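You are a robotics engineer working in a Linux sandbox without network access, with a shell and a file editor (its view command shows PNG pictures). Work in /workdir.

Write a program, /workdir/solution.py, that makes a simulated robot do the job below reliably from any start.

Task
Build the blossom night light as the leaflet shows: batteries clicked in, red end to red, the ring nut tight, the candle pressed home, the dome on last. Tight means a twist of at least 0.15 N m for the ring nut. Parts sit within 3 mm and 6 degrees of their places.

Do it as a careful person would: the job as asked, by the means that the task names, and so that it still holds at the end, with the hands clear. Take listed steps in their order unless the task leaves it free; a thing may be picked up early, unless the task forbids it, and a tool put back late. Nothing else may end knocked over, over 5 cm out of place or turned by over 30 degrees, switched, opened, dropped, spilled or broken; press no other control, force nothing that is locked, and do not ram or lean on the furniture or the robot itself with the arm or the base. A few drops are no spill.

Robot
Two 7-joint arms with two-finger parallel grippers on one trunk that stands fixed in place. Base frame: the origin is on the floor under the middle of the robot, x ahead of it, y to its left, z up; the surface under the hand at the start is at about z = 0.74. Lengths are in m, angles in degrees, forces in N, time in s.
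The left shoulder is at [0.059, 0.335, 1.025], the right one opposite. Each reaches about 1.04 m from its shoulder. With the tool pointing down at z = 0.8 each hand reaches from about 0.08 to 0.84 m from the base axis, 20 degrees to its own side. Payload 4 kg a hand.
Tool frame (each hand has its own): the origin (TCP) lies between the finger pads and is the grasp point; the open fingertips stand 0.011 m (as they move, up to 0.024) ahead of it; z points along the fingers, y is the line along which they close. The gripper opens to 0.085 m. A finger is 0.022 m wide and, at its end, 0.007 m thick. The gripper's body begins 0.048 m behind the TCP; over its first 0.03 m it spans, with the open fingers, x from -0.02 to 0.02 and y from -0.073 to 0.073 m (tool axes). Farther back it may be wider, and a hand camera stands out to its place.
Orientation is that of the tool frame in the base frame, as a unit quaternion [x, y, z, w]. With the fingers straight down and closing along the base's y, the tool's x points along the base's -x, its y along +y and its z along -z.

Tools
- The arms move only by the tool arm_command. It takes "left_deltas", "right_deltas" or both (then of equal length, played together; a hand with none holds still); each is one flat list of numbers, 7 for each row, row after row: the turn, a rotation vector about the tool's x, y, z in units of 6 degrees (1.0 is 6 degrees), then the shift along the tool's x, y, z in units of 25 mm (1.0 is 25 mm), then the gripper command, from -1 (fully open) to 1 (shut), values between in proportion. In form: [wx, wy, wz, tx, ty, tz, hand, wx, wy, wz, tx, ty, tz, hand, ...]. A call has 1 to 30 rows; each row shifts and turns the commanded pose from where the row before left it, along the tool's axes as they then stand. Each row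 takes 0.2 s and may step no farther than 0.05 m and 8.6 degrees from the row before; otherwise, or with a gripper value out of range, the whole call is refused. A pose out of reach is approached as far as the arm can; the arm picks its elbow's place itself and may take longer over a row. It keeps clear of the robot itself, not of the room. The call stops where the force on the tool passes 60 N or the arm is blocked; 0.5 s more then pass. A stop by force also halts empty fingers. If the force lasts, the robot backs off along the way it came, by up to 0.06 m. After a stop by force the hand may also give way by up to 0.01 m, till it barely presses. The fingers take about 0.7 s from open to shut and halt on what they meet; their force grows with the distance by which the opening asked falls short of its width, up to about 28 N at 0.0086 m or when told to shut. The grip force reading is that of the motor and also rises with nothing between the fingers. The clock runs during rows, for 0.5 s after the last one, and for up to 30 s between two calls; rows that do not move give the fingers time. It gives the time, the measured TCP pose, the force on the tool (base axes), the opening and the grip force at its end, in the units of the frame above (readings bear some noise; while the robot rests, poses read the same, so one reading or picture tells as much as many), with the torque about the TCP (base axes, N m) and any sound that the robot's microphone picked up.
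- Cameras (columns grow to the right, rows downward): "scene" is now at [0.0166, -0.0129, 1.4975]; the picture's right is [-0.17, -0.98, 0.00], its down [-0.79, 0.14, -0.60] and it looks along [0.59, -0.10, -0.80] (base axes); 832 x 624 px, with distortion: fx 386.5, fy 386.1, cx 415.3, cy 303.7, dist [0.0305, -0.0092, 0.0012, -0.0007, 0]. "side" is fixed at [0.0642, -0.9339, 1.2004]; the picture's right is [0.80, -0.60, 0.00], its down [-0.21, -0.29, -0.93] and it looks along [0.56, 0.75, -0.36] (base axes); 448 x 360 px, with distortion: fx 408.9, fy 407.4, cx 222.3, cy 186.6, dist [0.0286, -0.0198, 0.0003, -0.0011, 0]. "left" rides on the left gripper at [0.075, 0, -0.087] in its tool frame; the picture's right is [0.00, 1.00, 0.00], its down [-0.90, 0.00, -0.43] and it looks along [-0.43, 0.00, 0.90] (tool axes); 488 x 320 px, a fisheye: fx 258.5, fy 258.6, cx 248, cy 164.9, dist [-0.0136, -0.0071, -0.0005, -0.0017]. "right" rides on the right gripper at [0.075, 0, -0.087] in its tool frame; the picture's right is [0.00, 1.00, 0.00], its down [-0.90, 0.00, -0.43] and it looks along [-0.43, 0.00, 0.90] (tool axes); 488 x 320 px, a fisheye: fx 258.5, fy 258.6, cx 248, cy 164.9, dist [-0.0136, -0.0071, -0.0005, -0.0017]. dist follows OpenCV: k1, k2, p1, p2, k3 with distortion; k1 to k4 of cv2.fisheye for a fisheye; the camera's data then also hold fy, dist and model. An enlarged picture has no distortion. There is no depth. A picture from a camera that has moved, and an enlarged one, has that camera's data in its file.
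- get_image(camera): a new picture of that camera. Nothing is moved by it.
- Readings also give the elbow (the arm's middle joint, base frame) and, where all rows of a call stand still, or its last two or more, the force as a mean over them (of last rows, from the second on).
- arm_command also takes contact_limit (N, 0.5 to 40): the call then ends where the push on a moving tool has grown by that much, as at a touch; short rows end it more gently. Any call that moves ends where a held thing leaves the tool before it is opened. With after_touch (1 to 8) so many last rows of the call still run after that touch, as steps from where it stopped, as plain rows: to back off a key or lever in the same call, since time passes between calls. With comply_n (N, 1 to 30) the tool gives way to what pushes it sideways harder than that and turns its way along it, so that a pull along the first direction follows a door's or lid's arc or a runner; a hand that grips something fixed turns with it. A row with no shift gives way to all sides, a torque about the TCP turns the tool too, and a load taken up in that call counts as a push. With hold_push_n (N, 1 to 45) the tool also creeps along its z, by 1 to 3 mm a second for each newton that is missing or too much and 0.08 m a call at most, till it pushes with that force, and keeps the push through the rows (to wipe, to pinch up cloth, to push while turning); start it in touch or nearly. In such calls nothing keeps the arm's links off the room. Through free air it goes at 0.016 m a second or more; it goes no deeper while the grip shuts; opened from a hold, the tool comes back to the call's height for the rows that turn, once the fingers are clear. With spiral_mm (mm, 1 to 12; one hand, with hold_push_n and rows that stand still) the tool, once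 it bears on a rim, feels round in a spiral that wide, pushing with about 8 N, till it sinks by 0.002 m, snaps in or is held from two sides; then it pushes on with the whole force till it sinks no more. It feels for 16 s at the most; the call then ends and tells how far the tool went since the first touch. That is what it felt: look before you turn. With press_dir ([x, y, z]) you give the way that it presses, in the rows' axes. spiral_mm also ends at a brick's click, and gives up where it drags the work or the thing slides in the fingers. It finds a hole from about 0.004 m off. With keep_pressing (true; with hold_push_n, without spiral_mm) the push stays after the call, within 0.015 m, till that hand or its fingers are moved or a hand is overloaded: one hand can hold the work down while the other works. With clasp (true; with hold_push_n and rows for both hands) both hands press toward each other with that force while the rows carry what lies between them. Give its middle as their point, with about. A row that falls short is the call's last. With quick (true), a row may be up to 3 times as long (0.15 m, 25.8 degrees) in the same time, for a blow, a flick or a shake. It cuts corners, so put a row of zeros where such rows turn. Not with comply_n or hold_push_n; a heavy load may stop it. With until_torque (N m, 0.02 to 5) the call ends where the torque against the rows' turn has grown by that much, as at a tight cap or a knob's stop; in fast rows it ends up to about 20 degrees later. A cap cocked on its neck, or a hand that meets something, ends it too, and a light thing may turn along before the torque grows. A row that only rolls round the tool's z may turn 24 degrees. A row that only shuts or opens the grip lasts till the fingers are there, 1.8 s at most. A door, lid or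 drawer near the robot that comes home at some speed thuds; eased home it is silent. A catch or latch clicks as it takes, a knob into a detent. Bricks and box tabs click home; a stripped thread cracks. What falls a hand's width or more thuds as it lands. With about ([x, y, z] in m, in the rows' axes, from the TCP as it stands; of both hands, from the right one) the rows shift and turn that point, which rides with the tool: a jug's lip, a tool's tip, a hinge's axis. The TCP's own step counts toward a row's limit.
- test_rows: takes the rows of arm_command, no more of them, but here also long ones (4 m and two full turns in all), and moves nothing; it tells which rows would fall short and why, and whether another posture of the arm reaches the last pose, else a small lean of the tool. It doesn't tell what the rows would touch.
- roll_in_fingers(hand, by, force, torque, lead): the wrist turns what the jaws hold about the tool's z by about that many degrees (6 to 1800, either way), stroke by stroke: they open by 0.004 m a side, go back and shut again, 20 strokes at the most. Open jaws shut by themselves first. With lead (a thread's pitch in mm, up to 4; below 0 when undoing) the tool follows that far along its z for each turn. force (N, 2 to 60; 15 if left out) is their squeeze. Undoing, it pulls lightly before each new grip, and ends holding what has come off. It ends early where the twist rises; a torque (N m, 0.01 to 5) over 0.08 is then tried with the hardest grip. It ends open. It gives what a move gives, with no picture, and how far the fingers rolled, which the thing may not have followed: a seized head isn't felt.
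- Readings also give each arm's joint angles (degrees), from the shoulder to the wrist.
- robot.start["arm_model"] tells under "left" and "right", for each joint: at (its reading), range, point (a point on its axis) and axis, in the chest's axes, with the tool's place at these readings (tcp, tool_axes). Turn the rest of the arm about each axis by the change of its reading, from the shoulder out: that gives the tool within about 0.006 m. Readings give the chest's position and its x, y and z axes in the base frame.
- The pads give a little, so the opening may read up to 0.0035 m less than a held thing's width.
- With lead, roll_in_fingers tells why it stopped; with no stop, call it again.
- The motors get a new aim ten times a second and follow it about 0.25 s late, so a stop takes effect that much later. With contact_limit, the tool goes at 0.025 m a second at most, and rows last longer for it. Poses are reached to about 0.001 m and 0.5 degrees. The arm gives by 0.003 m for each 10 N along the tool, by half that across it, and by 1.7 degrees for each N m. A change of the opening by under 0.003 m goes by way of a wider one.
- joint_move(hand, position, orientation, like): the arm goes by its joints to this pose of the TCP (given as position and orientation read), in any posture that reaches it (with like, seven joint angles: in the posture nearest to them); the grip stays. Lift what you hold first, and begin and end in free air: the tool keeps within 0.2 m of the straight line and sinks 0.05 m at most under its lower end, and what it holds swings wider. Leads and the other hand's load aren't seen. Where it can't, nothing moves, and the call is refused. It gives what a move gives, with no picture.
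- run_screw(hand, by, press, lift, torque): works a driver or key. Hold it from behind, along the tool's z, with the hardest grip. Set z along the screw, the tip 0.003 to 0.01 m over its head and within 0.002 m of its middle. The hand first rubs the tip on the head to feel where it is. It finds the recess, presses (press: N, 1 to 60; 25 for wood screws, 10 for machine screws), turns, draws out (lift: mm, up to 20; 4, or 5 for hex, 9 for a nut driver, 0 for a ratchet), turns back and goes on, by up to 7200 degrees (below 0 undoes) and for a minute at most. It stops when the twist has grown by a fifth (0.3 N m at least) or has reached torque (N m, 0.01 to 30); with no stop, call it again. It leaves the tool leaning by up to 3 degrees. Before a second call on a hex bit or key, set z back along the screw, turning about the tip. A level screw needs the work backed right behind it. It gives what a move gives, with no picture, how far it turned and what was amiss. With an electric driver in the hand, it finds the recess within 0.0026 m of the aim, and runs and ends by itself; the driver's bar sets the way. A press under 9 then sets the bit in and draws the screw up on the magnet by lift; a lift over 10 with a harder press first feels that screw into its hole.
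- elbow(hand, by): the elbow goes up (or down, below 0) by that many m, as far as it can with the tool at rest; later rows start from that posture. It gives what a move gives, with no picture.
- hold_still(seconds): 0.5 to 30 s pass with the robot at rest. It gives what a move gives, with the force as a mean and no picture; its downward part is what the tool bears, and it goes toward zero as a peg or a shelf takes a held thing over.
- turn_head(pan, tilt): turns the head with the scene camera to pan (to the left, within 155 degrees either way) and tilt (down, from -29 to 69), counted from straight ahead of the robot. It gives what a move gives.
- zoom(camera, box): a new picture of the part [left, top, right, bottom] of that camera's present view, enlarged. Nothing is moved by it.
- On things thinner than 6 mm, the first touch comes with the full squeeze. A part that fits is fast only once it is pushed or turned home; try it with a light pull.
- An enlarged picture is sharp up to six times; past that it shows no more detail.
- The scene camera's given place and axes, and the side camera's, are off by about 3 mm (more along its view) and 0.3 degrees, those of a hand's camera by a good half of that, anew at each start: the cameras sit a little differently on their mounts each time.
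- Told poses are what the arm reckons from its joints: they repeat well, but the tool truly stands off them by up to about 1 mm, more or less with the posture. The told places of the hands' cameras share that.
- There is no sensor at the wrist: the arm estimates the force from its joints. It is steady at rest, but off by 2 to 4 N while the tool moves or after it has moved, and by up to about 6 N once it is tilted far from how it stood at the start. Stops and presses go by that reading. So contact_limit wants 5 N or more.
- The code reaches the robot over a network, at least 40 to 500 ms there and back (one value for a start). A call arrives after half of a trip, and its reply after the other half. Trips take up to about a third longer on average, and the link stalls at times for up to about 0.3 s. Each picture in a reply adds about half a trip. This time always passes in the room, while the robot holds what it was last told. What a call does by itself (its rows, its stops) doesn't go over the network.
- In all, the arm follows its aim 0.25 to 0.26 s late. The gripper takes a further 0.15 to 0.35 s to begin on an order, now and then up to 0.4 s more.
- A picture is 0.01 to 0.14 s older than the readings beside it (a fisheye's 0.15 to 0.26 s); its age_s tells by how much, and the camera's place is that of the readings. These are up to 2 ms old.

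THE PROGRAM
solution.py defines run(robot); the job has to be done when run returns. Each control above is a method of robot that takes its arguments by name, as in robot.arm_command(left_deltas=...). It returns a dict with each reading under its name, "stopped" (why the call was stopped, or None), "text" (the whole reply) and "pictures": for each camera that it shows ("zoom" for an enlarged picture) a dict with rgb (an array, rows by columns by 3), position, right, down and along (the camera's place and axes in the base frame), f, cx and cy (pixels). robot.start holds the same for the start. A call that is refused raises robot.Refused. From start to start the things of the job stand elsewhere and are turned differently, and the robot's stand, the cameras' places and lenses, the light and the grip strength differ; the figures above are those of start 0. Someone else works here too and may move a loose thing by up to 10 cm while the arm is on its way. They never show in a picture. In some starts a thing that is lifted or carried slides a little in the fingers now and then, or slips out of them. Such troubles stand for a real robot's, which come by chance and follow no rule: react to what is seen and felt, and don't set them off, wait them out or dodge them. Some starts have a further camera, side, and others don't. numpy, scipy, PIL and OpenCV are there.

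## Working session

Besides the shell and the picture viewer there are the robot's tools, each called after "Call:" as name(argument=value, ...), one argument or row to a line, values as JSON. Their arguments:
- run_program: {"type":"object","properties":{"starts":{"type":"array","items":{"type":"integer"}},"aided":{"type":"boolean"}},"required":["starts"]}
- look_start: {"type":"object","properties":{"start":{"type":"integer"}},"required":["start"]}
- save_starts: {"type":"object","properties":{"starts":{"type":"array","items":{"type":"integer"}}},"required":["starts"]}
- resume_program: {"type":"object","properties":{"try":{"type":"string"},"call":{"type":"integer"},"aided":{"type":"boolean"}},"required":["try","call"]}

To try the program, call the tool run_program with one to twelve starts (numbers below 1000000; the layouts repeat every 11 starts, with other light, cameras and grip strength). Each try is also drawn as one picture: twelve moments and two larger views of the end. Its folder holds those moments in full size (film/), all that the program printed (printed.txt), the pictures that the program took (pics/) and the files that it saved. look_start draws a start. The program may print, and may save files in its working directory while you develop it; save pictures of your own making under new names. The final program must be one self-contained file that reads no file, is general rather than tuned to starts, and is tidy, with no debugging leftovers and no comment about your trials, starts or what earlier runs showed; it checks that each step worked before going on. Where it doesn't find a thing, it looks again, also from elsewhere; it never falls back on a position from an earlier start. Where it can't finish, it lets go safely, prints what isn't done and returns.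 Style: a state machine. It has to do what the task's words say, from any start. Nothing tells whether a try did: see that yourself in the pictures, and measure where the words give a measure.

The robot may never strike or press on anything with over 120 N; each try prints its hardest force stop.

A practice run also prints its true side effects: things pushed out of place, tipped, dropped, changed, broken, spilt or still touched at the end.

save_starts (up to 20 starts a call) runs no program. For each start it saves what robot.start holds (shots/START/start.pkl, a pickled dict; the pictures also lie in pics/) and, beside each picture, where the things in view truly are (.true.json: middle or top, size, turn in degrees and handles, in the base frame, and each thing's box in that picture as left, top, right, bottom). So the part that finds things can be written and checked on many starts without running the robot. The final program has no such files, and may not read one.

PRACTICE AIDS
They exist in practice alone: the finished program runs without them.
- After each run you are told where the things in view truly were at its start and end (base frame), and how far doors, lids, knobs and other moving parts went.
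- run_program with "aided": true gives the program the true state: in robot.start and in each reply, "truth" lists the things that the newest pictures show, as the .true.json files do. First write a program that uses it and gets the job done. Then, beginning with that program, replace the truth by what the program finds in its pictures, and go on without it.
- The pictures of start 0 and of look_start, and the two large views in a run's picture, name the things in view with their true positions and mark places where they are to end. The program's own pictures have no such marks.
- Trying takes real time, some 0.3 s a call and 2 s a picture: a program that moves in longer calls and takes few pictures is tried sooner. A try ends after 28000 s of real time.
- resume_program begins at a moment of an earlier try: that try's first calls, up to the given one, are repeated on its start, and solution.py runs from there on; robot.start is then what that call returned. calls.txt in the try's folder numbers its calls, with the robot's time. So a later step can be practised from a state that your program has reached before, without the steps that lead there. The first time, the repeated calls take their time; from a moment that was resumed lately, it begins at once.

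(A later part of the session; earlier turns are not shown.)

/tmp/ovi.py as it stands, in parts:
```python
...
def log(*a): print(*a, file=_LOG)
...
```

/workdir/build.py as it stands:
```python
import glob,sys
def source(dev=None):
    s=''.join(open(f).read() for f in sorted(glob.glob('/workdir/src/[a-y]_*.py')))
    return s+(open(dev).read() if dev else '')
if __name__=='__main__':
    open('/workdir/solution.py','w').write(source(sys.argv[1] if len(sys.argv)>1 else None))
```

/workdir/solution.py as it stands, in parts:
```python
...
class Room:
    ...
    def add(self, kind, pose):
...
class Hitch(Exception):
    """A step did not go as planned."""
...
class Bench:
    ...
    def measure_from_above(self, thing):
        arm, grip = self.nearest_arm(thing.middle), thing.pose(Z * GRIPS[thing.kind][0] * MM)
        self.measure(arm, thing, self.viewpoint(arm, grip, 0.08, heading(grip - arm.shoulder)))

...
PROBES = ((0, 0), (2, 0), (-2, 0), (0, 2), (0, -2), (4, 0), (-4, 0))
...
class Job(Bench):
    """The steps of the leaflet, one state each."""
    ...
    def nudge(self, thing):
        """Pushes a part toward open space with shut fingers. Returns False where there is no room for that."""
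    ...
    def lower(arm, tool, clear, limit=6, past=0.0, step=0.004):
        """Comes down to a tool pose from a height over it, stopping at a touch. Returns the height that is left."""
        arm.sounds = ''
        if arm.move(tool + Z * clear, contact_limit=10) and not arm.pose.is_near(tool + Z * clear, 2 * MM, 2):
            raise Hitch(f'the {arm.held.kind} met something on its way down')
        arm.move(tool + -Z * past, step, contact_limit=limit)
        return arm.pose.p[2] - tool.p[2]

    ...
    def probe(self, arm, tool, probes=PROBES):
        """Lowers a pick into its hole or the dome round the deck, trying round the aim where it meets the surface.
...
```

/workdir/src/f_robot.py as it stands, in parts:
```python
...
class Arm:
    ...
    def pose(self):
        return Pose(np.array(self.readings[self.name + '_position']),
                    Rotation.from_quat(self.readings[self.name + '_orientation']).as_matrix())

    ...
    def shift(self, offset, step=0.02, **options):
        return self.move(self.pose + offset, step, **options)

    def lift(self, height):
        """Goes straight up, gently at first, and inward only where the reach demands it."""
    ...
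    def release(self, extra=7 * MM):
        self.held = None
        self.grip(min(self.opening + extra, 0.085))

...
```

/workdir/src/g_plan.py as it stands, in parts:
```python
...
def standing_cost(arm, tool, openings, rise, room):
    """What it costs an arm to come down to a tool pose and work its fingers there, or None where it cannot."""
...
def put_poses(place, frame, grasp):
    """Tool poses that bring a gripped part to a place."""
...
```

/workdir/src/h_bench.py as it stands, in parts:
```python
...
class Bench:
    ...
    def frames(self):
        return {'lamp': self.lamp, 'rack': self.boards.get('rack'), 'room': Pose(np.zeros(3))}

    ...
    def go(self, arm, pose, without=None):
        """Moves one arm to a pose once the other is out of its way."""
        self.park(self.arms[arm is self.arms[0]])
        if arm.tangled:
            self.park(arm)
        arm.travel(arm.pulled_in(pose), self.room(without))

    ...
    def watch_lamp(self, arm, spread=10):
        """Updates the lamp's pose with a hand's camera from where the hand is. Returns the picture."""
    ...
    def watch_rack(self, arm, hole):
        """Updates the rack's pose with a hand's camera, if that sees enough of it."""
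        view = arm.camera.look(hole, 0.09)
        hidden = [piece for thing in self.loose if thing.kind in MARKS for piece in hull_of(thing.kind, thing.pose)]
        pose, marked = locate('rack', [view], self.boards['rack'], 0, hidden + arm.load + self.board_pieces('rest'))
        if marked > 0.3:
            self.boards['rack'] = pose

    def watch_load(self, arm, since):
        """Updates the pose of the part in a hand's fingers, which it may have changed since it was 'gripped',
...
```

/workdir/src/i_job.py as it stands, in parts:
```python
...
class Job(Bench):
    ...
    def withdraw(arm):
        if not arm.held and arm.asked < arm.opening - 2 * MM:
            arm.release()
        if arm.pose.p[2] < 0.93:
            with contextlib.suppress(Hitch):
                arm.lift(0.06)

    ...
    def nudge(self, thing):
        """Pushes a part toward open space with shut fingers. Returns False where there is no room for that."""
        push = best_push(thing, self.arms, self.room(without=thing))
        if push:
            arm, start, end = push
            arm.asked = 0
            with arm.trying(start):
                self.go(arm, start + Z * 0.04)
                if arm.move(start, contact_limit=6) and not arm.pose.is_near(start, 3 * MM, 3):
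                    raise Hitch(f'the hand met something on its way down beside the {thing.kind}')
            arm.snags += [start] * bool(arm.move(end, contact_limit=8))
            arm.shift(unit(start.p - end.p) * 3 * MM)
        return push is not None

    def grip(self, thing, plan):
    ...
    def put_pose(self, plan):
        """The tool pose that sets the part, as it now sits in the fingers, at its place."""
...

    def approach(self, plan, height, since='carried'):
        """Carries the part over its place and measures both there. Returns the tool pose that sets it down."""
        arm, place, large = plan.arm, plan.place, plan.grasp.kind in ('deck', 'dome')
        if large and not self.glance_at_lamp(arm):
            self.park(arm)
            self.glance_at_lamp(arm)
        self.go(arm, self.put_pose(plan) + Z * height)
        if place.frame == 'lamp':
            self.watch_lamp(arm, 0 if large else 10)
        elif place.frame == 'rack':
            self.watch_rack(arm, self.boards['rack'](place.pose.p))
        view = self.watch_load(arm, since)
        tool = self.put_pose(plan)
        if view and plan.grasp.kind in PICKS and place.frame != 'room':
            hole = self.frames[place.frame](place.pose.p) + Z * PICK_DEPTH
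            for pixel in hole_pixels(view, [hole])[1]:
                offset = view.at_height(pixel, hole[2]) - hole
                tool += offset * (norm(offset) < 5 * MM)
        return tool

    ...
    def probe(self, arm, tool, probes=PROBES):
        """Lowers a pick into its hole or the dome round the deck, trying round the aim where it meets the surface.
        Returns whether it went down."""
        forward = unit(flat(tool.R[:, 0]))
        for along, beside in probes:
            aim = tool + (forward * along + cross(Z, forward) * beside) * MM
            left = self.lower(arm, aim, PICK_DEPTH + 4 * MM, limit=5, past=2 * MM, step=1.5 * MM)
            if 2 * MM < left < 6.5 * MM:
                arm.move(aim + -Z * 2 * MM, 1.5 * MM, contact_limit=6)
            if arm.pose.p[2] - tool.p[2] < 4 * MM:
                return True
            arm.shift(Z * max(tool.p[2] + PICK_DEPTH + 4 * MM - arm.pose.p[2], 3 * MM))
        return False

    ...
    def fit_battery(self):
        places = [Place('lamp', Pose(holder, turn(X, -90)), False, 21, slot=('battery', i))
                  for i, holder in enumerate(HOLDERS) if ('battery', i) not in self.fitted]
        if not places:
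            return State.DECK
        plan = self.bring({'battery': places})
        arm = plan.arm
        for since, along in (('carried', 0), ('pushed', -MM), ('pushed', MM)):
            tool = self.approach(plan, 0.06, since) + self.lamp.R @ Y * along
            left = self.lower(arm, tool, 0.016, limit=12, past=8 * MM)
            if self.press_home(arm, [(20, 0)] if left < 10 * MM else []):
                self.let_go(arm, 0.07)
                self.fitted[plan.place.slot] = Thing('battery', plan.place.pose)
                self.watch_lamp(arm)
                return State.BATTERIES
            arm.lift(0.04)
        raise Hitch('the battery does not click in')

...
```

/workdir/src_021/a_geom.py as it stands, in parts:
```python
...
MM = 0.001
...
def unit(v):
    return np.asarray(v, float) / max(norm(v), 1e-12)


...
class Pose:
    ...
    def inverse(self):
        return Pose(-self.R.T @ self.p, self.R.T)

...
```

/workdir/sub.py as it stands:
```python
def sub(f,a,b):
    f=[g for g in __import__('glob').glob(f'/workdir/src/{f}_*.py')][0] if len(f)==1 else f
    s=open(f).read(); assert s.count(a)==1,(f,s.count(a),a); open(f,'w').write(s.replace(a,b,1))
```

```bash
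cd /workdir; cat src/g_plan.py; cat ov.py; cat inj.py
```

```text
# ---------------------------------------------------------------------------------------------------- planning

# Where along its axis a part is gripped, its width there, and how far the fingertips may reach past that point (mm).
GRIPS = {
    'leaf': (42, 29, (12,)), 'pink': (49, 40, (12, 6)), 'yellow': (49, 40, (12, 6)), 'candle': (52, 21, (10,)),
    'battery': (0, 14, (4,)), 'nut': (7, 31.5, (4,)), 'deck': (17, 32, (5,)), 'dome': (145, 27, (11,)),
}
PITCHES = sorted(range(-56, 57, 8), key=abs)


@dataclass
class Grasp:
    """A part in the fingers: its pose and the gripped point in the tool frame, its width, and the opening before and
    after the grip."""
    kind: str
    pose: Pose
    point: np.ndarray
    width: float
    opening: float
    closed: float = 0.0

    @property
    def blindness(self):
        """From 0 to 1, how much of a pick's stem its head hides from the hand's camera."""
        aside = between(HAND_CAMERA - self.pose.p, self.pose.axis)
        return float(np.clip((32 - aside) / 9, 0, 1)) * (self.kind in PICKS)


@dataclass(eq=False)
class Place:
    """Where a part may go: a pose on the lamp, on the rack or in the room, whether any turn about the vertical will
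    do, how far the tool may lean there and over what height it has to come straight down."""
    frame: str
    pose: Pose
    any_turn: bool
    lean: float
    drop: float = 0.035
    cost: float = 0.0
    slot: object = None


@dataclass
class Plan:
    """Who takes a part with which tool pose, and the tool pose at its place, in that place's frame."""
    cost: float
    arm: Arm
    take: Pose
    grasp: Grasp
    place: Place
    put: Pose


@dataclass
class Way:
    """A way to set the jaws on a part: its cost, the camera's heading, the gripped height and width, the room to spare
    (mm), the tool's roll about the part's axis, and how far the closing jaws turn the part."""
    cost: float
    facing: float
    height: float
    width: float
    spare: float = 14
    roll: float = 0
    skew: float = 0


def ways_to_grip(thing):
    height, width, _ = GRIPS[thing.kind]
    if not thing.lying:
        return [Way(0, facing, height, width) for facing in range(0, 360, 15)]
    if thing.inverted:
        return [Way(0, facing, 12, 12, 10) for facing in range(0, 360, 15)]
    ways = []
    for facing in (heading(thing.pose.axis), heading(-thing.pose.axis)):
        ways += [Way(0, facing, height, width)]
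        ways += [Way(0.5 + (roll / 9) ** 2, facing, height, width, 8, roll) for roll in (0, 9, -9, 18, -18)]
        if thing.kind == 'battery':
            ways += [Way(1 + (skew / 25) ** 2, facing + skew, height, width, 12 + (skew / 8.5) ** 2, skew=skew)
                     for skew in (15, -15, 30, -30, 45, -45)]
            ways += [Way(3, facing + 90, 0, 50, 12)]
        elif thing.kind in PICKS:
            ways += [Way(6, facing, 12, 12, 10)]
    return ways


def grasps(thing, pitch):
    """(cost, tool pose, grasp) for each way of gripping a part with the tool at a pitch. Over a low part, a leaning
    finger grips near its lower corner so as to stay off the floor."""
    depths, floor = GRIPS[thing.kind][2], max(thing.lowest, TABLE)
    for way, depth in itertools.product(ways_to_grip(thing), depths):
        point = thing.pose(Z * way.height * MM)
        gripped = thing.pose.turned(turn(Z, way.skew), point)
        rotation = turn(thing.pose.axis, way.roll) if thing.lying else swing(Z, thing.pose.axis)
        rotation = rotation @ tool_rotation(way.facing, pitch)
        opening = (way.width + way.spare) * MM
        slope_x, slope_y, slope_z = np.abs(rotation[2])
        headroom = point[2] - floor - 1.5 * MM - (opening / 2 + 7.5 * MM) * slope_y
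        inset = np.clip((headroom - 3 * MM * slope_z) / max(slope_x, 1e-6), 4 * MM, FINGER_WIDTH / 2)
        reach = min(depth * MM, (headroom - inset * slope_x) / slope_z)
        if reach > (5 if thing.kind in PICKS and way.height > 20 else 1.5) * MM:
            local = vec((inset - FINGER_WIDTH / 2) * np.sign(rotation[2, 0]), 0, tip(way.width * MM) - reach)
            tool = Pose(point - rotation @ local, rotation)
            if thing.kind == 'battery':
                # The fingers have to fit between the clips at the ends of its holder.
                tool += flat(rotation[:, 0]) * local[0]
            grasp = Grasp(thing.kind, tool.inverse() @ gripped, local, way.width * MM, opening)
            shallowness = (1 - reach / MM / depths[0]) * (thing.kind in PICKS)
            yield way.cost + 1.4 * shallowness + grasp.blindness, tool, grasp


def jaws_up(tool):
    """The steepest way up that keeps a part midway between the fingers."""
    return unit(Z - tool.R[:, 1] * tool.R[2, 1])


def standing_cost(arm, tool, openings, rise, room):
    """What it costs an arm to come down to a tool pose and work its fingers there, or None where it cannot."""
    if arm.slack(tool + rise) < 6 * MM:
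        return None
    costs = [arm.comfort(tool), arm.comfort(tool + rise)]
    if None in costs:
        return None
    clear = min(room.hand_clearance(tool, opening) for opening in openings)
    if norm(flat(rise)) > MM:
        clear = min(clear, room.hand_clearance(tool + rise, max(openings)))
    if clear < -2 * MM:
        return None
    snags = sum(tool.is_near(snag, 25 * MM, 20) for snag in arm.snags)
    return 12 * snags + max(costs) + 3 * max(0, 1 - clear / 0.008) ** 2 + 0.3 * max(0, 1 - clear / 0.03) + 20 * (clear < MM)


def put_poses(place, frame, grasp):
    """Tool poses that bring a gripped part to a place."""
    goal = frame @ place.pose
    tool = goal @ grasp.pose.inverse()
    if goal.tilt > 30:
        local = tool.axis @ goal.R
        plumb = heading(-Z @ goal.R) - heading(local)
        tools = [tool.turned(turn(goal.axis, plumb + roll), goal.p) for roll in (0, 6, -6, 12, -12)]
        return [tool for tool in tools if between(tool.axis, -Z) <= place.lean]
    if between(tool.axis, -Z) > place.lean:
        return []
    if not place.any_turn:
        return [tool]
    step = 6 if place.frame == 'lamp' and grasp.kind in PICKS else 15 if place.frame != 'room' else 30
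    return [tool.turned(turn(Z, facing - heading(tool.R[:, 1])), goal.p) for facing in np.arange(0, 360, step)]


def best_plan(thing, places, arms, frames, room, stay=None):
    """The best way to get a part to one of the places, or None. With stay, takes near that tool pose are preferred."""
    found, bound, cheapest = None, np.inf, min(place.cost for place in places)
    for pitch, arm in itertools.product(PITCHES, arms):
        leaning = (pitch / 16) ** 2 + cheapest
        if leaning > bound or (not thing.lying and abs(pitch) > max(place.lean for place in places)):
            continue
        takes = []
        for cost, tool, grasp in grasps(thing, pitch):
            standing = None if leaning + cost > bound else standing_cost(
                arm, tool, (grasp.opening, grasp.width), jaws_up(tool) * 0.025, room)
            if standing is not None:
                rolling = abs(arm.roll_at(tool) - arm.roll) / (500 if stay is None else 60)
                takes.append((leaning + cost + standing + rolling + (0 if stay is None else
                              between(tool.axis, stay.axis) / 30), tool, grasp))
        tried = set()
        for (cost, tool, grasp), place in itertools.product(sorted(takes, key=lambda take: take[0]), places):
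            key = (id(place), *np.round(grasp.pose.p, 3), *np.round(grasp.pose.axis, 2))
            cost += place.cost - cheapest
            if (place.any_turn and key in tried) or cost > bound:
                continue
            if place.frame != 'room' and grasp.width != GRIPS[thing.kind][1] * MM:
                continue
            tried.add(key)
            for put in put_poses(place, frames[place.frame], grasp):
                total = cost + (between(put.axis, -Z) / 16) ** 2
                standing = None if total > bound else standing_cost(
                    arm, put, (grasp.width, grasp.width + 5 * MM), Z * place.drop, room)
                total += np.inf if standing is None else standing + abs(arm.roll_at(put) - arm.roll_at(tool)) / 500
                if total < bound:
                    found, bound = Plan(total, arm, tool, grasp, place, frames[place.frame].inverse() @ put), total
    return found



def best_push(thing, arms, room):
    """An arm and the tool poses between which its shut fingers push a part to a more open spot, or None."""
    body = np.vstack(pieces_of(thing.kind, thing.pose))
    centre, grip = (body.min(0) + body.max(0)) / 2, thing.pose(Z * GRIPS[thing.kind][0] * MM)
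    hand = Pose(grip + Z * 0.02, tool_rotation(heading(thing.pose.axis)))(outside(round(GRIPS[thing.kind][1] * MM, 3)))
    around = level(centre, body[:, 2].min()) + lathe((2, 35))

    def drawback(path):
        distance = min(norm(flat(centre + path - arm.shoulder)) for arm in arms)
        astray = max(0, distance - 0.7) + max(0, 0.35 - centre[0] - path[0]) + max(0, abs(centre[1] + path[1]) - 0.45)
        return astray + 0.05 * norm(path) - room.clearance(hand + path) - room.clearance(around + path) / 2

    paths = [toward(angle) * length for angle in range(0, 360, 15) for length in (0.03, 0.06, 0.1, 0.14)]
    itself = Room([thing])
    for path in sorted(paths, key=drawback):
        steps = np.outer(np.arange(0, 1.01, 0.125), path)
        if min(room.clearance(body + step) for step in steps) < min(room.clearance(body), 0) - 3 * MM:
            continue
        for lean, aside, arm, facing, height in itertools.product(
                (0, 25, 40, 52), (0, 35, -35), arms, range(0, 360, 45), (3, 8)):
            rotation = turn(toward(heading(centre - arm.shoulder) + aside - 90), lean)
            rotation = rotation @ tool_rotation(heading(path) + facing)
            start = Pose(level(centre, body[:, 2].min() + (height + lean / 5) * MM) - rotation @ Z * tip(0), rotation)
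            if (aside and not lean) or arm.comfort(start) is None:
                continue
            while itself.clearance(start(outside(0.0))) < 3 * MM:
                start += unit(path) * -3 * MM
            costs = (standing_cost(arm, start + step, (0,), Z * 0.03, room) for step in steps)
            if all(cost is not None and cost < 10 for cost in costs):
                return arm, start, start + (path + unit(path) * 3 * MM)
    return None



# ---- development overlay
import re as _re, pickle as _pk, time as _time, traceback as _tb
HITCHES = 6
SKIP = {}
_LOG = open('log.txt', 'w', buffering=1)
_S = {'truth': [], 'call': 0, 'pic': 0, 't': 0, 'all': {}}
def log(*a): print(*a, file=_LOG)
def fv(v, k=1000, d=1): return '[' + ' '.join(f'{x*k:.{d}f}' for x in v) + ']'
_NAME = {'pink': 'blossom pick', 'yellow': 'blossom pick', 'leaf': 'leaf pick', 'battery': 'battery', 'nut': 'ring nut', 'candle': 'electric candle', 'deck': 'deck', 'dome': 'dome', 'base': 'lamp base'}
_MID = {'pink': 25.5, 'yellow': 25.5, 'leaf': 22, 'battery': 0, 'nut': 5.5, 'candle': 42.5, 'deck': 11, 'dome': 77.5, 'base': 32}
def versus(kind, pose, truth=None):
    c = pose(Z * _MID[kind] * MM)
    s = f'{kind} {fv(c)} y{pose.yaw:.1f} t{pose.tilt:.1f} h{heading(pose.axis):.0f}'
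    ts = [t for t in (truth or _S['truth']) if t['name'] == _NAME[kind]]
    if ts:
        t = min(ts, key=lambda t: norm(np.array(t['centre']) - c))
        s += f" ERR {fv(c - t['centre'])} true y{t['yaw']:.0f} t{t['tilt']}"
    return s
class Spy:
    def __init__(s, robot): s._r = robot; s.start = robot.start; s.Refused = robot.Refused
    def __getattr__(s, name):
        f = getattr(s._r, name)
        def call(**k):
            r = f(**k); _S['call'] += 1
            if 'truth' in r and r.get('pictures'): _S['truth'] = r['truth']
            if r.get('pictures'):
                _S['pic'] += 1; log(f"  #{_S['call']} pic {k.get('camera')}")
            elif 'time' in r:
                _S['t'] = r['time']
                h = k.get('hand') or ('left' if 'left_deltas' in k else 'right')
                p = Pose(np.array(r[h + '_position']), Rotation.from_quat(r[h + '_orientation']).as_matrix())
                o = {a: b for a, b in k.items() if 'deltas' not in a and a != 'press_dir'}
                n = len(k.get(h + '_deltas', [])) // 7
                extra = ' '.join(l for l in r['text'].split('\n') if (l.split(':')[0].strip() not in r or 'heard' in l or 'out of reach' in l) and l.strip())
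                extra = _re.sub(r'stopped in row (\d+) \(\w+ hand\): ', r'STOP\1 ', extra); extra = _re.sub(r'; the commanded pose (is now the measured one|now lies on[^.]*\.?)', '', extra).replace('the force on the tool changed by as much as was asked', 'touch')[:200]
                o = ' '.join(f'{a[:4]}{b}' for a, b in o.items())
                arm = _S['job'].arms[h == 'right'] if 'job' in _S else None
                log(f"  #{_S['call']} {r['time']:.0f}s {h[0]}{n} {fv(p.p)} f{heading(p.R[:,0]):.0f} l{between(p.axis,-Z):.0f} op{r[h+'_opening']*1000:.1f} F{fv(r[h+'_ft_force'],1,0)} j7 {r[h+'_joint angles'][0]:.0f},{r[h+'_joint angles'][1]:.0f},{r[h+'_joint angles'][6]:.0f}/{arm.side*arm.roll_at(p) if arm else 0:.0f} {o} {extra or r['stopped'] or ''}")
            return r
        return call
def _after(cls, name, report):
    f = getattr(cls, name)
    def g(self, *a, **k):
        t0 = _time.process_time(); r = f(self, *a, **k)
        try: report(self, r, _time.process_time() - t0, *a)
        except Exception: log(_tb.format_exc())
        return r
    setattr(cls, name, g)
def _show(j, p, thing):
    if p is None: return f'NO PLAN {thing.kind} {fv(thing.pose.p)}'
    put = j.frames[p.place.frame] @ p.put
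    return f'plan {thing.kind} {fv(thing.pose.p, d=0)} t{thing.pose.tilt:.0f} {p.arm.name} c{p.cost:.1f} w{p.grasp.width*1000:.0f} take f{heading(p.take.R[:,0]):.0f} l{between(p.take.axis,-Z):.0f} -> {p.place.frame} {p.place.slot or ""} f{heading(put.R[:,0]):.0f} l{between(put.axis,-Z):.0f}'
_DUMP = open('cases.pkl', 'wb')
def _dump(what, **k): _pk.dump(dict(what=what, **k), _DUMP); _DUMP.flush()
def inhand(arm):
    ts = [t for t in _S['truth'] if t['name'] == _NAME[arm.held.kind]]
    if not ts: return ''
    t = min(ts, key=lambda t: norm(np.array(t['centre']) - arm.pose.p))
    return 'TRUEin ' + fv(arm.pose.inverse()(t['centre']))
_look = Camera.look
def _lk(self, *a):
    v = _look(self, *a)
    j = _S['job']; P = lambda p: p and (p.p, p.R); arm = {a.name: a for a in j.arms}.get(self.name)
    v.call = _S['call']
    _dump('view', call=v.call, cam=self.name, pose=P(v.pose), f=v.focal, c=v.centre, balance=self.balance, hidden=v.hidden, truth=_S['truth'], tool=P(v.mount), opening=arm and arm.opening,
          held=arm and arm.held and (arm.held.kind, P(arm.held.pose), arm.held.point, arm.held.width), lamp=P(j.lamp), boards={k: P(p) for k, p in j.boards.items()},
          fitted={k: (t.kind, P(t.pose)) for k, t in j.fitted.items()}, loose=[(t.kind, P(t.pose)) for t in j.loose], why=[f.name for f in _tb.extract_stack()][-6:-1],
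          arms={k: x for k, x in j.readings.items() if k.startswith(('left_', 'right_'))}, point=a[0])
    if self.name == 'scene':
        for t in _S['truth']: _S['all'][(t['name'], *np.round(t['centre'], 2))] = t
    return v
Camera.look = _lk
_ov = Bench.overview
def _ovw(self): _S['all'] = {}; return _ov(self)
Bench.overview = _ovw
_after(Bench, 'survey', lambda j, r, dt, *a: log(f'survey {dt:.0f}s boards', {k: (fv(p.p), round(p.yaw, 1)) for k, p in j.boards.items()}, *['\n   ' + versus(t.kind, t.pose, list(_S['all'].values())) + f' s{t.score:.2f}' for t in j.loose + [Thing('base', j.lamp)]]))
_after(Camera, 'calibrate', lambda c, r, dt, s, *a: log('calib', c.name, fv(c.error.p), fv(np.degrees(cv2.Rodrigues(c.error.R)[0].ravel()), 1, 2), [len(x[1]) for x in s], 'place', fv(r.p), round(r.yaw, 1), 'balance', c.balance))
_after(Bench, 'measure', lambda j, r, dt, arm, t, h: log(f'measure {dt:.0f}s', versus(t.kind, t.pose)))
_after(Bench, 'watch_lamp', lambda j, r, dt, *a: log(f'lamp {dt:.0f}s', versus('base', j.lamp), '|', versus('deck', j.lamp + Z * RIM_TOP) if 'deck' in j.fitted else ''))
_after(Bench, 'glance_at_lamp', lambda j, r, dt, *a: log(f'glance {dt:.0f}s', versus('base', j.lamp)))
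_after(Bench, 'watch_rack', lambda j, r, dt, *a: log('rack', fv(j.boards['rack'].p), round(j.boards['rack'].yaw, 1)))
_after(Bench, 'watch_load', lambda j, r, dt, arm, *a: log(f'load {r is not None}', versus(arm.held.kind, arm.pose @ arm.held.pose), 'in', fv(arm.held.pose(Z * _MID[arm.held.kind] * MM)), fv(arm.held.pose.axis[:2], 57.3), inhand(arm)))
_after(Bench, 'sight_axis', lambda j, r, dt, arm: log('sight', versus(arm.held.kind, arm.pose @ arm.held.pose), fv(arm.held.pose.axis[:2], 57.3), inhand(arm)))
_after(Job, 'plan_for', lambda j, r, dt, t, *a: log(_show(j, r, t), f'{dt:.0f}s'))
_after(Job, 'sits', lambda j, r, dt, v, t, *a: log('sits', r, versus(t.kind, j.lamp @ t.pose)))
_fit = fit
def fit(matches, *a, **k):
    r = _fit(matches, *a, **k)
    if matches[0].pixels >= 96 and _S.get('job') and _S['job'].head and matches[0].view.pose.p[2] < 1.4: log(f'    fit {matches[0].kind} {r[1]:.2f}')
    return r
for _n in ('prepare', 'fit_battery', 'fit_deck', 'fit_nut', 'tighten', 'fit_candle', 'fit_leaf', 'fit_blossom', 'inspect', 'fit_dome', 'recover', 'finish'):
    def _mk(n, f):
        def g(self):
            log(f"=== {n} at {_S['t']:.0f}s call {_S['call']}")
            try: return f(self)
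            except Exception as e:
                log('!!!', repr(e)); 
                if not isinstance(e, Hitch): log(_tb.format_exc())
                raise
        return g
    setattr(Job, _n, _mk(_n, getattr(Job, _n)))
def run(robot):
    j = _S['job'] = Job(Spy(robot))
    j.MAX_HITCHES = HITCHES
    for name, state in SKIP.items(): setattr(j, name, lambda state=state: getattr(State, state))
    j.run()
    print('robot time', round(_S['t']), 'calls', _S['call'], 'pics', _S['pic'])

# ---- fault injection (practice only)
_I = {}
_getattr = Spy.__getattr__
def _spy(s, name):
    f = _getattr(s, name)
    def call(**k):
        j = _S['job']; key = next((x for x in k if x.endswith('deltas')), None)
        arm = key and j.arms[key.startswith('right')]
        stack = [x.name for x in _tb.extract_stack()]
        if arm and arm.held and 'travel' in stack and 'approach' in stack and 'park' not in stack and len(k[key]) > 35:
            kind = 'blossom' if arm.held.kind in BLOSSOMS else arm.held.kind
            n, p = _I['drops'].get(kind, (0, 0))
            if n and _I['rng'].random() < p:
                _I['drops'][kind] = (n - 1, p)
                rows = np.array(k[key]).reshape(-1, 7)[:26]
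                at = len(rows) if _I['rng'].random() < .4 else _I['rng'].integers(2, len(rows))
                rows = np.vstack([rows[:at + 3], np.zeros((4, 7))]); rows[:, 6] = 1
                rows[at:, 6] = max(-1, 1 - 2 * (arm.opening + .012) / .085)
                log(f'INJECT {kind} row {at} of {len(k[key]) // 7}')
                k[key] = [float(x) for x in rows.ravel()]
                r = dict(f(**k)); r['text'] += ' left the tool'; arm.asked = r[arm.name + '_opening']
                return r
        return f(**k)
    return call
Spy.__getattr__ = _spy
Arm.load_has_slid = property(lambda self: abs(self.opening - self.held.closed) > 0.4 * MM or self.held.blindness > 0)
_run = run
def run(robot):
    seed = int(sum(abs(x) for x in list(robot.start['left_position']) + list(robot.start['right_position'])) * 1e4) + int(robot.start['pictures']['scene']['rgb'].sum() % 1000)
    _I['rng'] = np.random.default_rng(seed)
    if _I['rng'].random() < EARLY:
        log('scenario early'); _I['drops'] = {'battery': (1, .5), 'deck': (1, .9), 'nut': (1, .9), 'candle': (1, 1)}
        SKIP.update(fit_leaf='DOME'); _I['drops']['dome'] = (1, 1)
    else:
        log('scenario late'); _I['drops'] = {'leaf': (2, .4), 'blossom': (3, .5)}
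        SKIP.update(fit_battery='DECK')
    _run(robot)
EARLY = .45
```

```bash
cd /workdir; cp -r src src_022; cat > e_edit12.py <<'EOF'
from sub import sub
sub('i', """        if not arm.held and arm.asked < arm.opening - 2 * MM:
            arm.release()""", """        if not arm.held and arm.asked < max(arm.opening - 2 * MM, MM):
            arm.release()""")
sub('i', """            arm.shift(unit(start.p - end.p) * 3 * MM)
""", """            arm.shift(unit(start.p - end.p) * 3 * MM)
            arm.lift(0.05)
""")
sub('i', """            if arm.pose.p[2] - tool.p[2] < 4 * MM:
                return True""", """            if arm.pose.p[2] - tool.p[2] < 6 * MM:
                return True""")
sub('i', "for since, along in (('carried', 0), ('pushed', -MM), ('pushed', MM)):", "for since, along in (('gripped', 0), ('pushed', -MM), ('pushed', MM)):")
sub('i', """        self.go(arm, self.put_pose(plan) + Z * height)
        if place.frame == 'lamp':
            self.watch_lamp(arm, 0 if large else 10)
        elif place.frame == 'rack':
            self.watch_rack(arm, self.boards['rack'](place.pose.p))
        view = self.watch_load(arm, since)
        tool = self.put_pose(plan)
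""", """        for first in (True, False):
            self.go(arm, self.put_pose(plan) + Z * height)
            if place.frame == 'lamp':
                self.watch_lamp(arm, 0 if large else 10)
            elif place.frame == 'rack':
                self.watch_rack(arm, self.boards['rack'](place.pose.p))
            view = self.watch_load(arm, since if first else 'sighted')
            if not (first and place.any_turn and self.turn_put(plan)):
                break
        tool = self.put_pose(plan)
""")
sub('i', """    def approach(self, plan, height, since='carried'):""", """    def turn_put(self, plan):
        \"\"\"Turns a plan's put about the vertical where the part has shifted in the fingers so that the hand would not
        reach it or would touch something. Returns whether it did.\"\"\"
        frame, room = self.frames[plan.place.frame], self.room()

        def cost(tool):
            standing = standing_cost(plan.arm, tool, (plan.grasp.width + 5 * MM,), Z * plan.place.drop, room)
            return np.inf if standing is None else standing

        others = put_poses(plan.place, frame, plan.grasp) if cost(self.put_pose(plan)) > 10 else []
        best = min((tool for tool in others if cost(tool) < 10), key=cost, default=None)
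        if best:
            plan.put = frame.inverse() @ best
        return best is not None

    def approach(self, plan, height, since='carried'):""")
EOF
python3 e_edit12.py; grep -n "PICK_DEPTH =\|PICK_DEPTH," src/*.py | head -3; sed -n 1,115p src/a_geom.py
```

```text
src/b_shapes.py:10:PICK_DEPTH = 10 * MM
"""Builds the blossom night light with a two-armed robot.

The head camera finds the parts, the hand cameras measure each one before it is gripped, while it is held and after
it is let go, and a small planner picks the hand, the grip and, where needed, a stop on the way. Lengths are in
metres and angles in degrees, in the robot's base frame, unless a name says otherwise.
"""
import contextlib
import enum
import functools
import itertools
from dataclasses import dataclass, field

import cv2
import numpy as np
from scipy import ndimage, optimize
from scipy.spatial.transform import Rotation

# ---------------------------------------------------------------------------------------------------- geometry

MM = 0.001
TABLE = 0.74
X, Y, Z = np.eye(3)


def vec(*values):
    return np.array(values, float)


def norm(v):
    return float(np.dot(v, v)) ** 0.5


def cross(a, b):
    return vec(a[1] * b[2] - a[2] * b[1], a[2] * b[0] - a[0] * b[2], a[0] * b[1] - a[1] * b[0])


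def unit(v):
    return np.asarray(v, float) / max(norm(v), 1e-12)


def flat(v):
    return vec(v[0], v[1], 0)


def level(v, height):
    return vec(v[0], v[1], height)


def wrap(angle, period=360):
    return (angle + period / 2) % period - period / 2


def heading(v):
    return float(np.degrees(np.arctan2(v[1], v[0])))


def toward(angle):
    return vec(np.cos(np.radians(angle)), np.sin(np.radians(angle)), 0)


def between(a, b):
    return float(np.degrees(np.arctan2(norm(cross(a, b)), np.dot(a, b))))


def turn(axis, angle):
    return cv2.Rodrigues(unit(axis) * np.radians(angle))[0]


def swing(a, b):
    """The least rotation that takes direction a to direction b."""
    axis = cross(a, b)
    return turn(axis if norm(axis) > 1e-9 else X, between(a, b))


@dataclass
class Pose:
    p: np.ndarray
    R: np.ndarray = field(default_factory=lambda: np.eye(3))

    def __matmul__(self, other):
        return Pose(self.p + self.R @ other.p, self.R @ other.R)

    def __call__(self, points):
        return np.asarray(points, float) @ self.R.T + self.p

    def __add__(self, shift):
        return Pose(self.p + shift, self.R)

    def inverse(self):
        return Pose(-self.R.T @ self.p, self.R.T)

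    def turned(self, rotation, pivot=None):
        pivot = self.p if pivot is None else pivot
        return Pose(pivot + rotation @ (self.p - pivot), rotation @ self.R)

    def is_near(self, other, distance, angle):
        return norm(self.p - other.p) < distance and max(map(between, self.R.T, other.R.T)) < angle

    @property
    def axis(self):
        return self.R[:, 2]

    @property
    def yaw(self):
        return heading(self.R[:, 0])

    @property
    def tilt(self):
        return between(self.axis, Z)


def upright(position, yaw=0.0):
    return Pose(np.asarray(position, float), turn(Z, yaw))
```

```bash
cd /workdir; cat > e_edit13.py <<'EOF'
from sub import sub
sub('i', "def probe(self, arm, tool, probes=PROBES):", "def probe(self, arm, tool, probes=PROBES, within=4 * MM):")
sub('i', "if arm.pose.p[2] - tool.p[2] < 6 * MM:\n                return True", "if arm.pose.p[2] - tool.p[2] < within:\n                return True")
sub('i', """        if self.lower(arm, tool + Z * 0.02, 0.085, limit=5) > 3 * MM or not self.probe(arm, tool, PROBES[:5]):
""", """        clear = self.lower(arm, tool + Z * 0.02, 0.085, limit=5) < 3 * MM
        if not (clear and self.probe(arm, tool, PROBES[:5], within=6.5 * MM)):
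""")
EOF
python3 e_edit13.py
cat > nud.py <<'EOF'

# ---- forced nudges (practice only)
_fetch = Job.fetch
_N = {'done': set()}
def _f(self, thing, places):
    key = thing.kind
    if thing.lying and key not in _N['done'] and len(_N['done']) < 3:
        if sum(t.kind == key for t in self.loose) == 1 or _N.get('seen') is thing or True:
            _N['seen'] = thing
            if not thing.measured: self.measure_from_above(thing)
            log('INJECT nudge', key)
            _N['done'].add(key)
            ok = self.nudge(thing)
            log('nudged', ok)
            raise Hitch('forced nudge')
    return _fetch(self, thing, places)
Job.fetch = _f
EOF
cat ov.py inj.py nud.py > /tmp/ovi.py; python3 build.py /tmp/ovi.py; python3 -m pyflakes solution.py 2>&1 | head; awk 'length > 120 {print FILENAME": "FNR": "length}' src/*.py
```

```text
python3.13: No module named pyflakes
src/c_vision.py: 170: 125
src/g_plan.py: 128: 124
```

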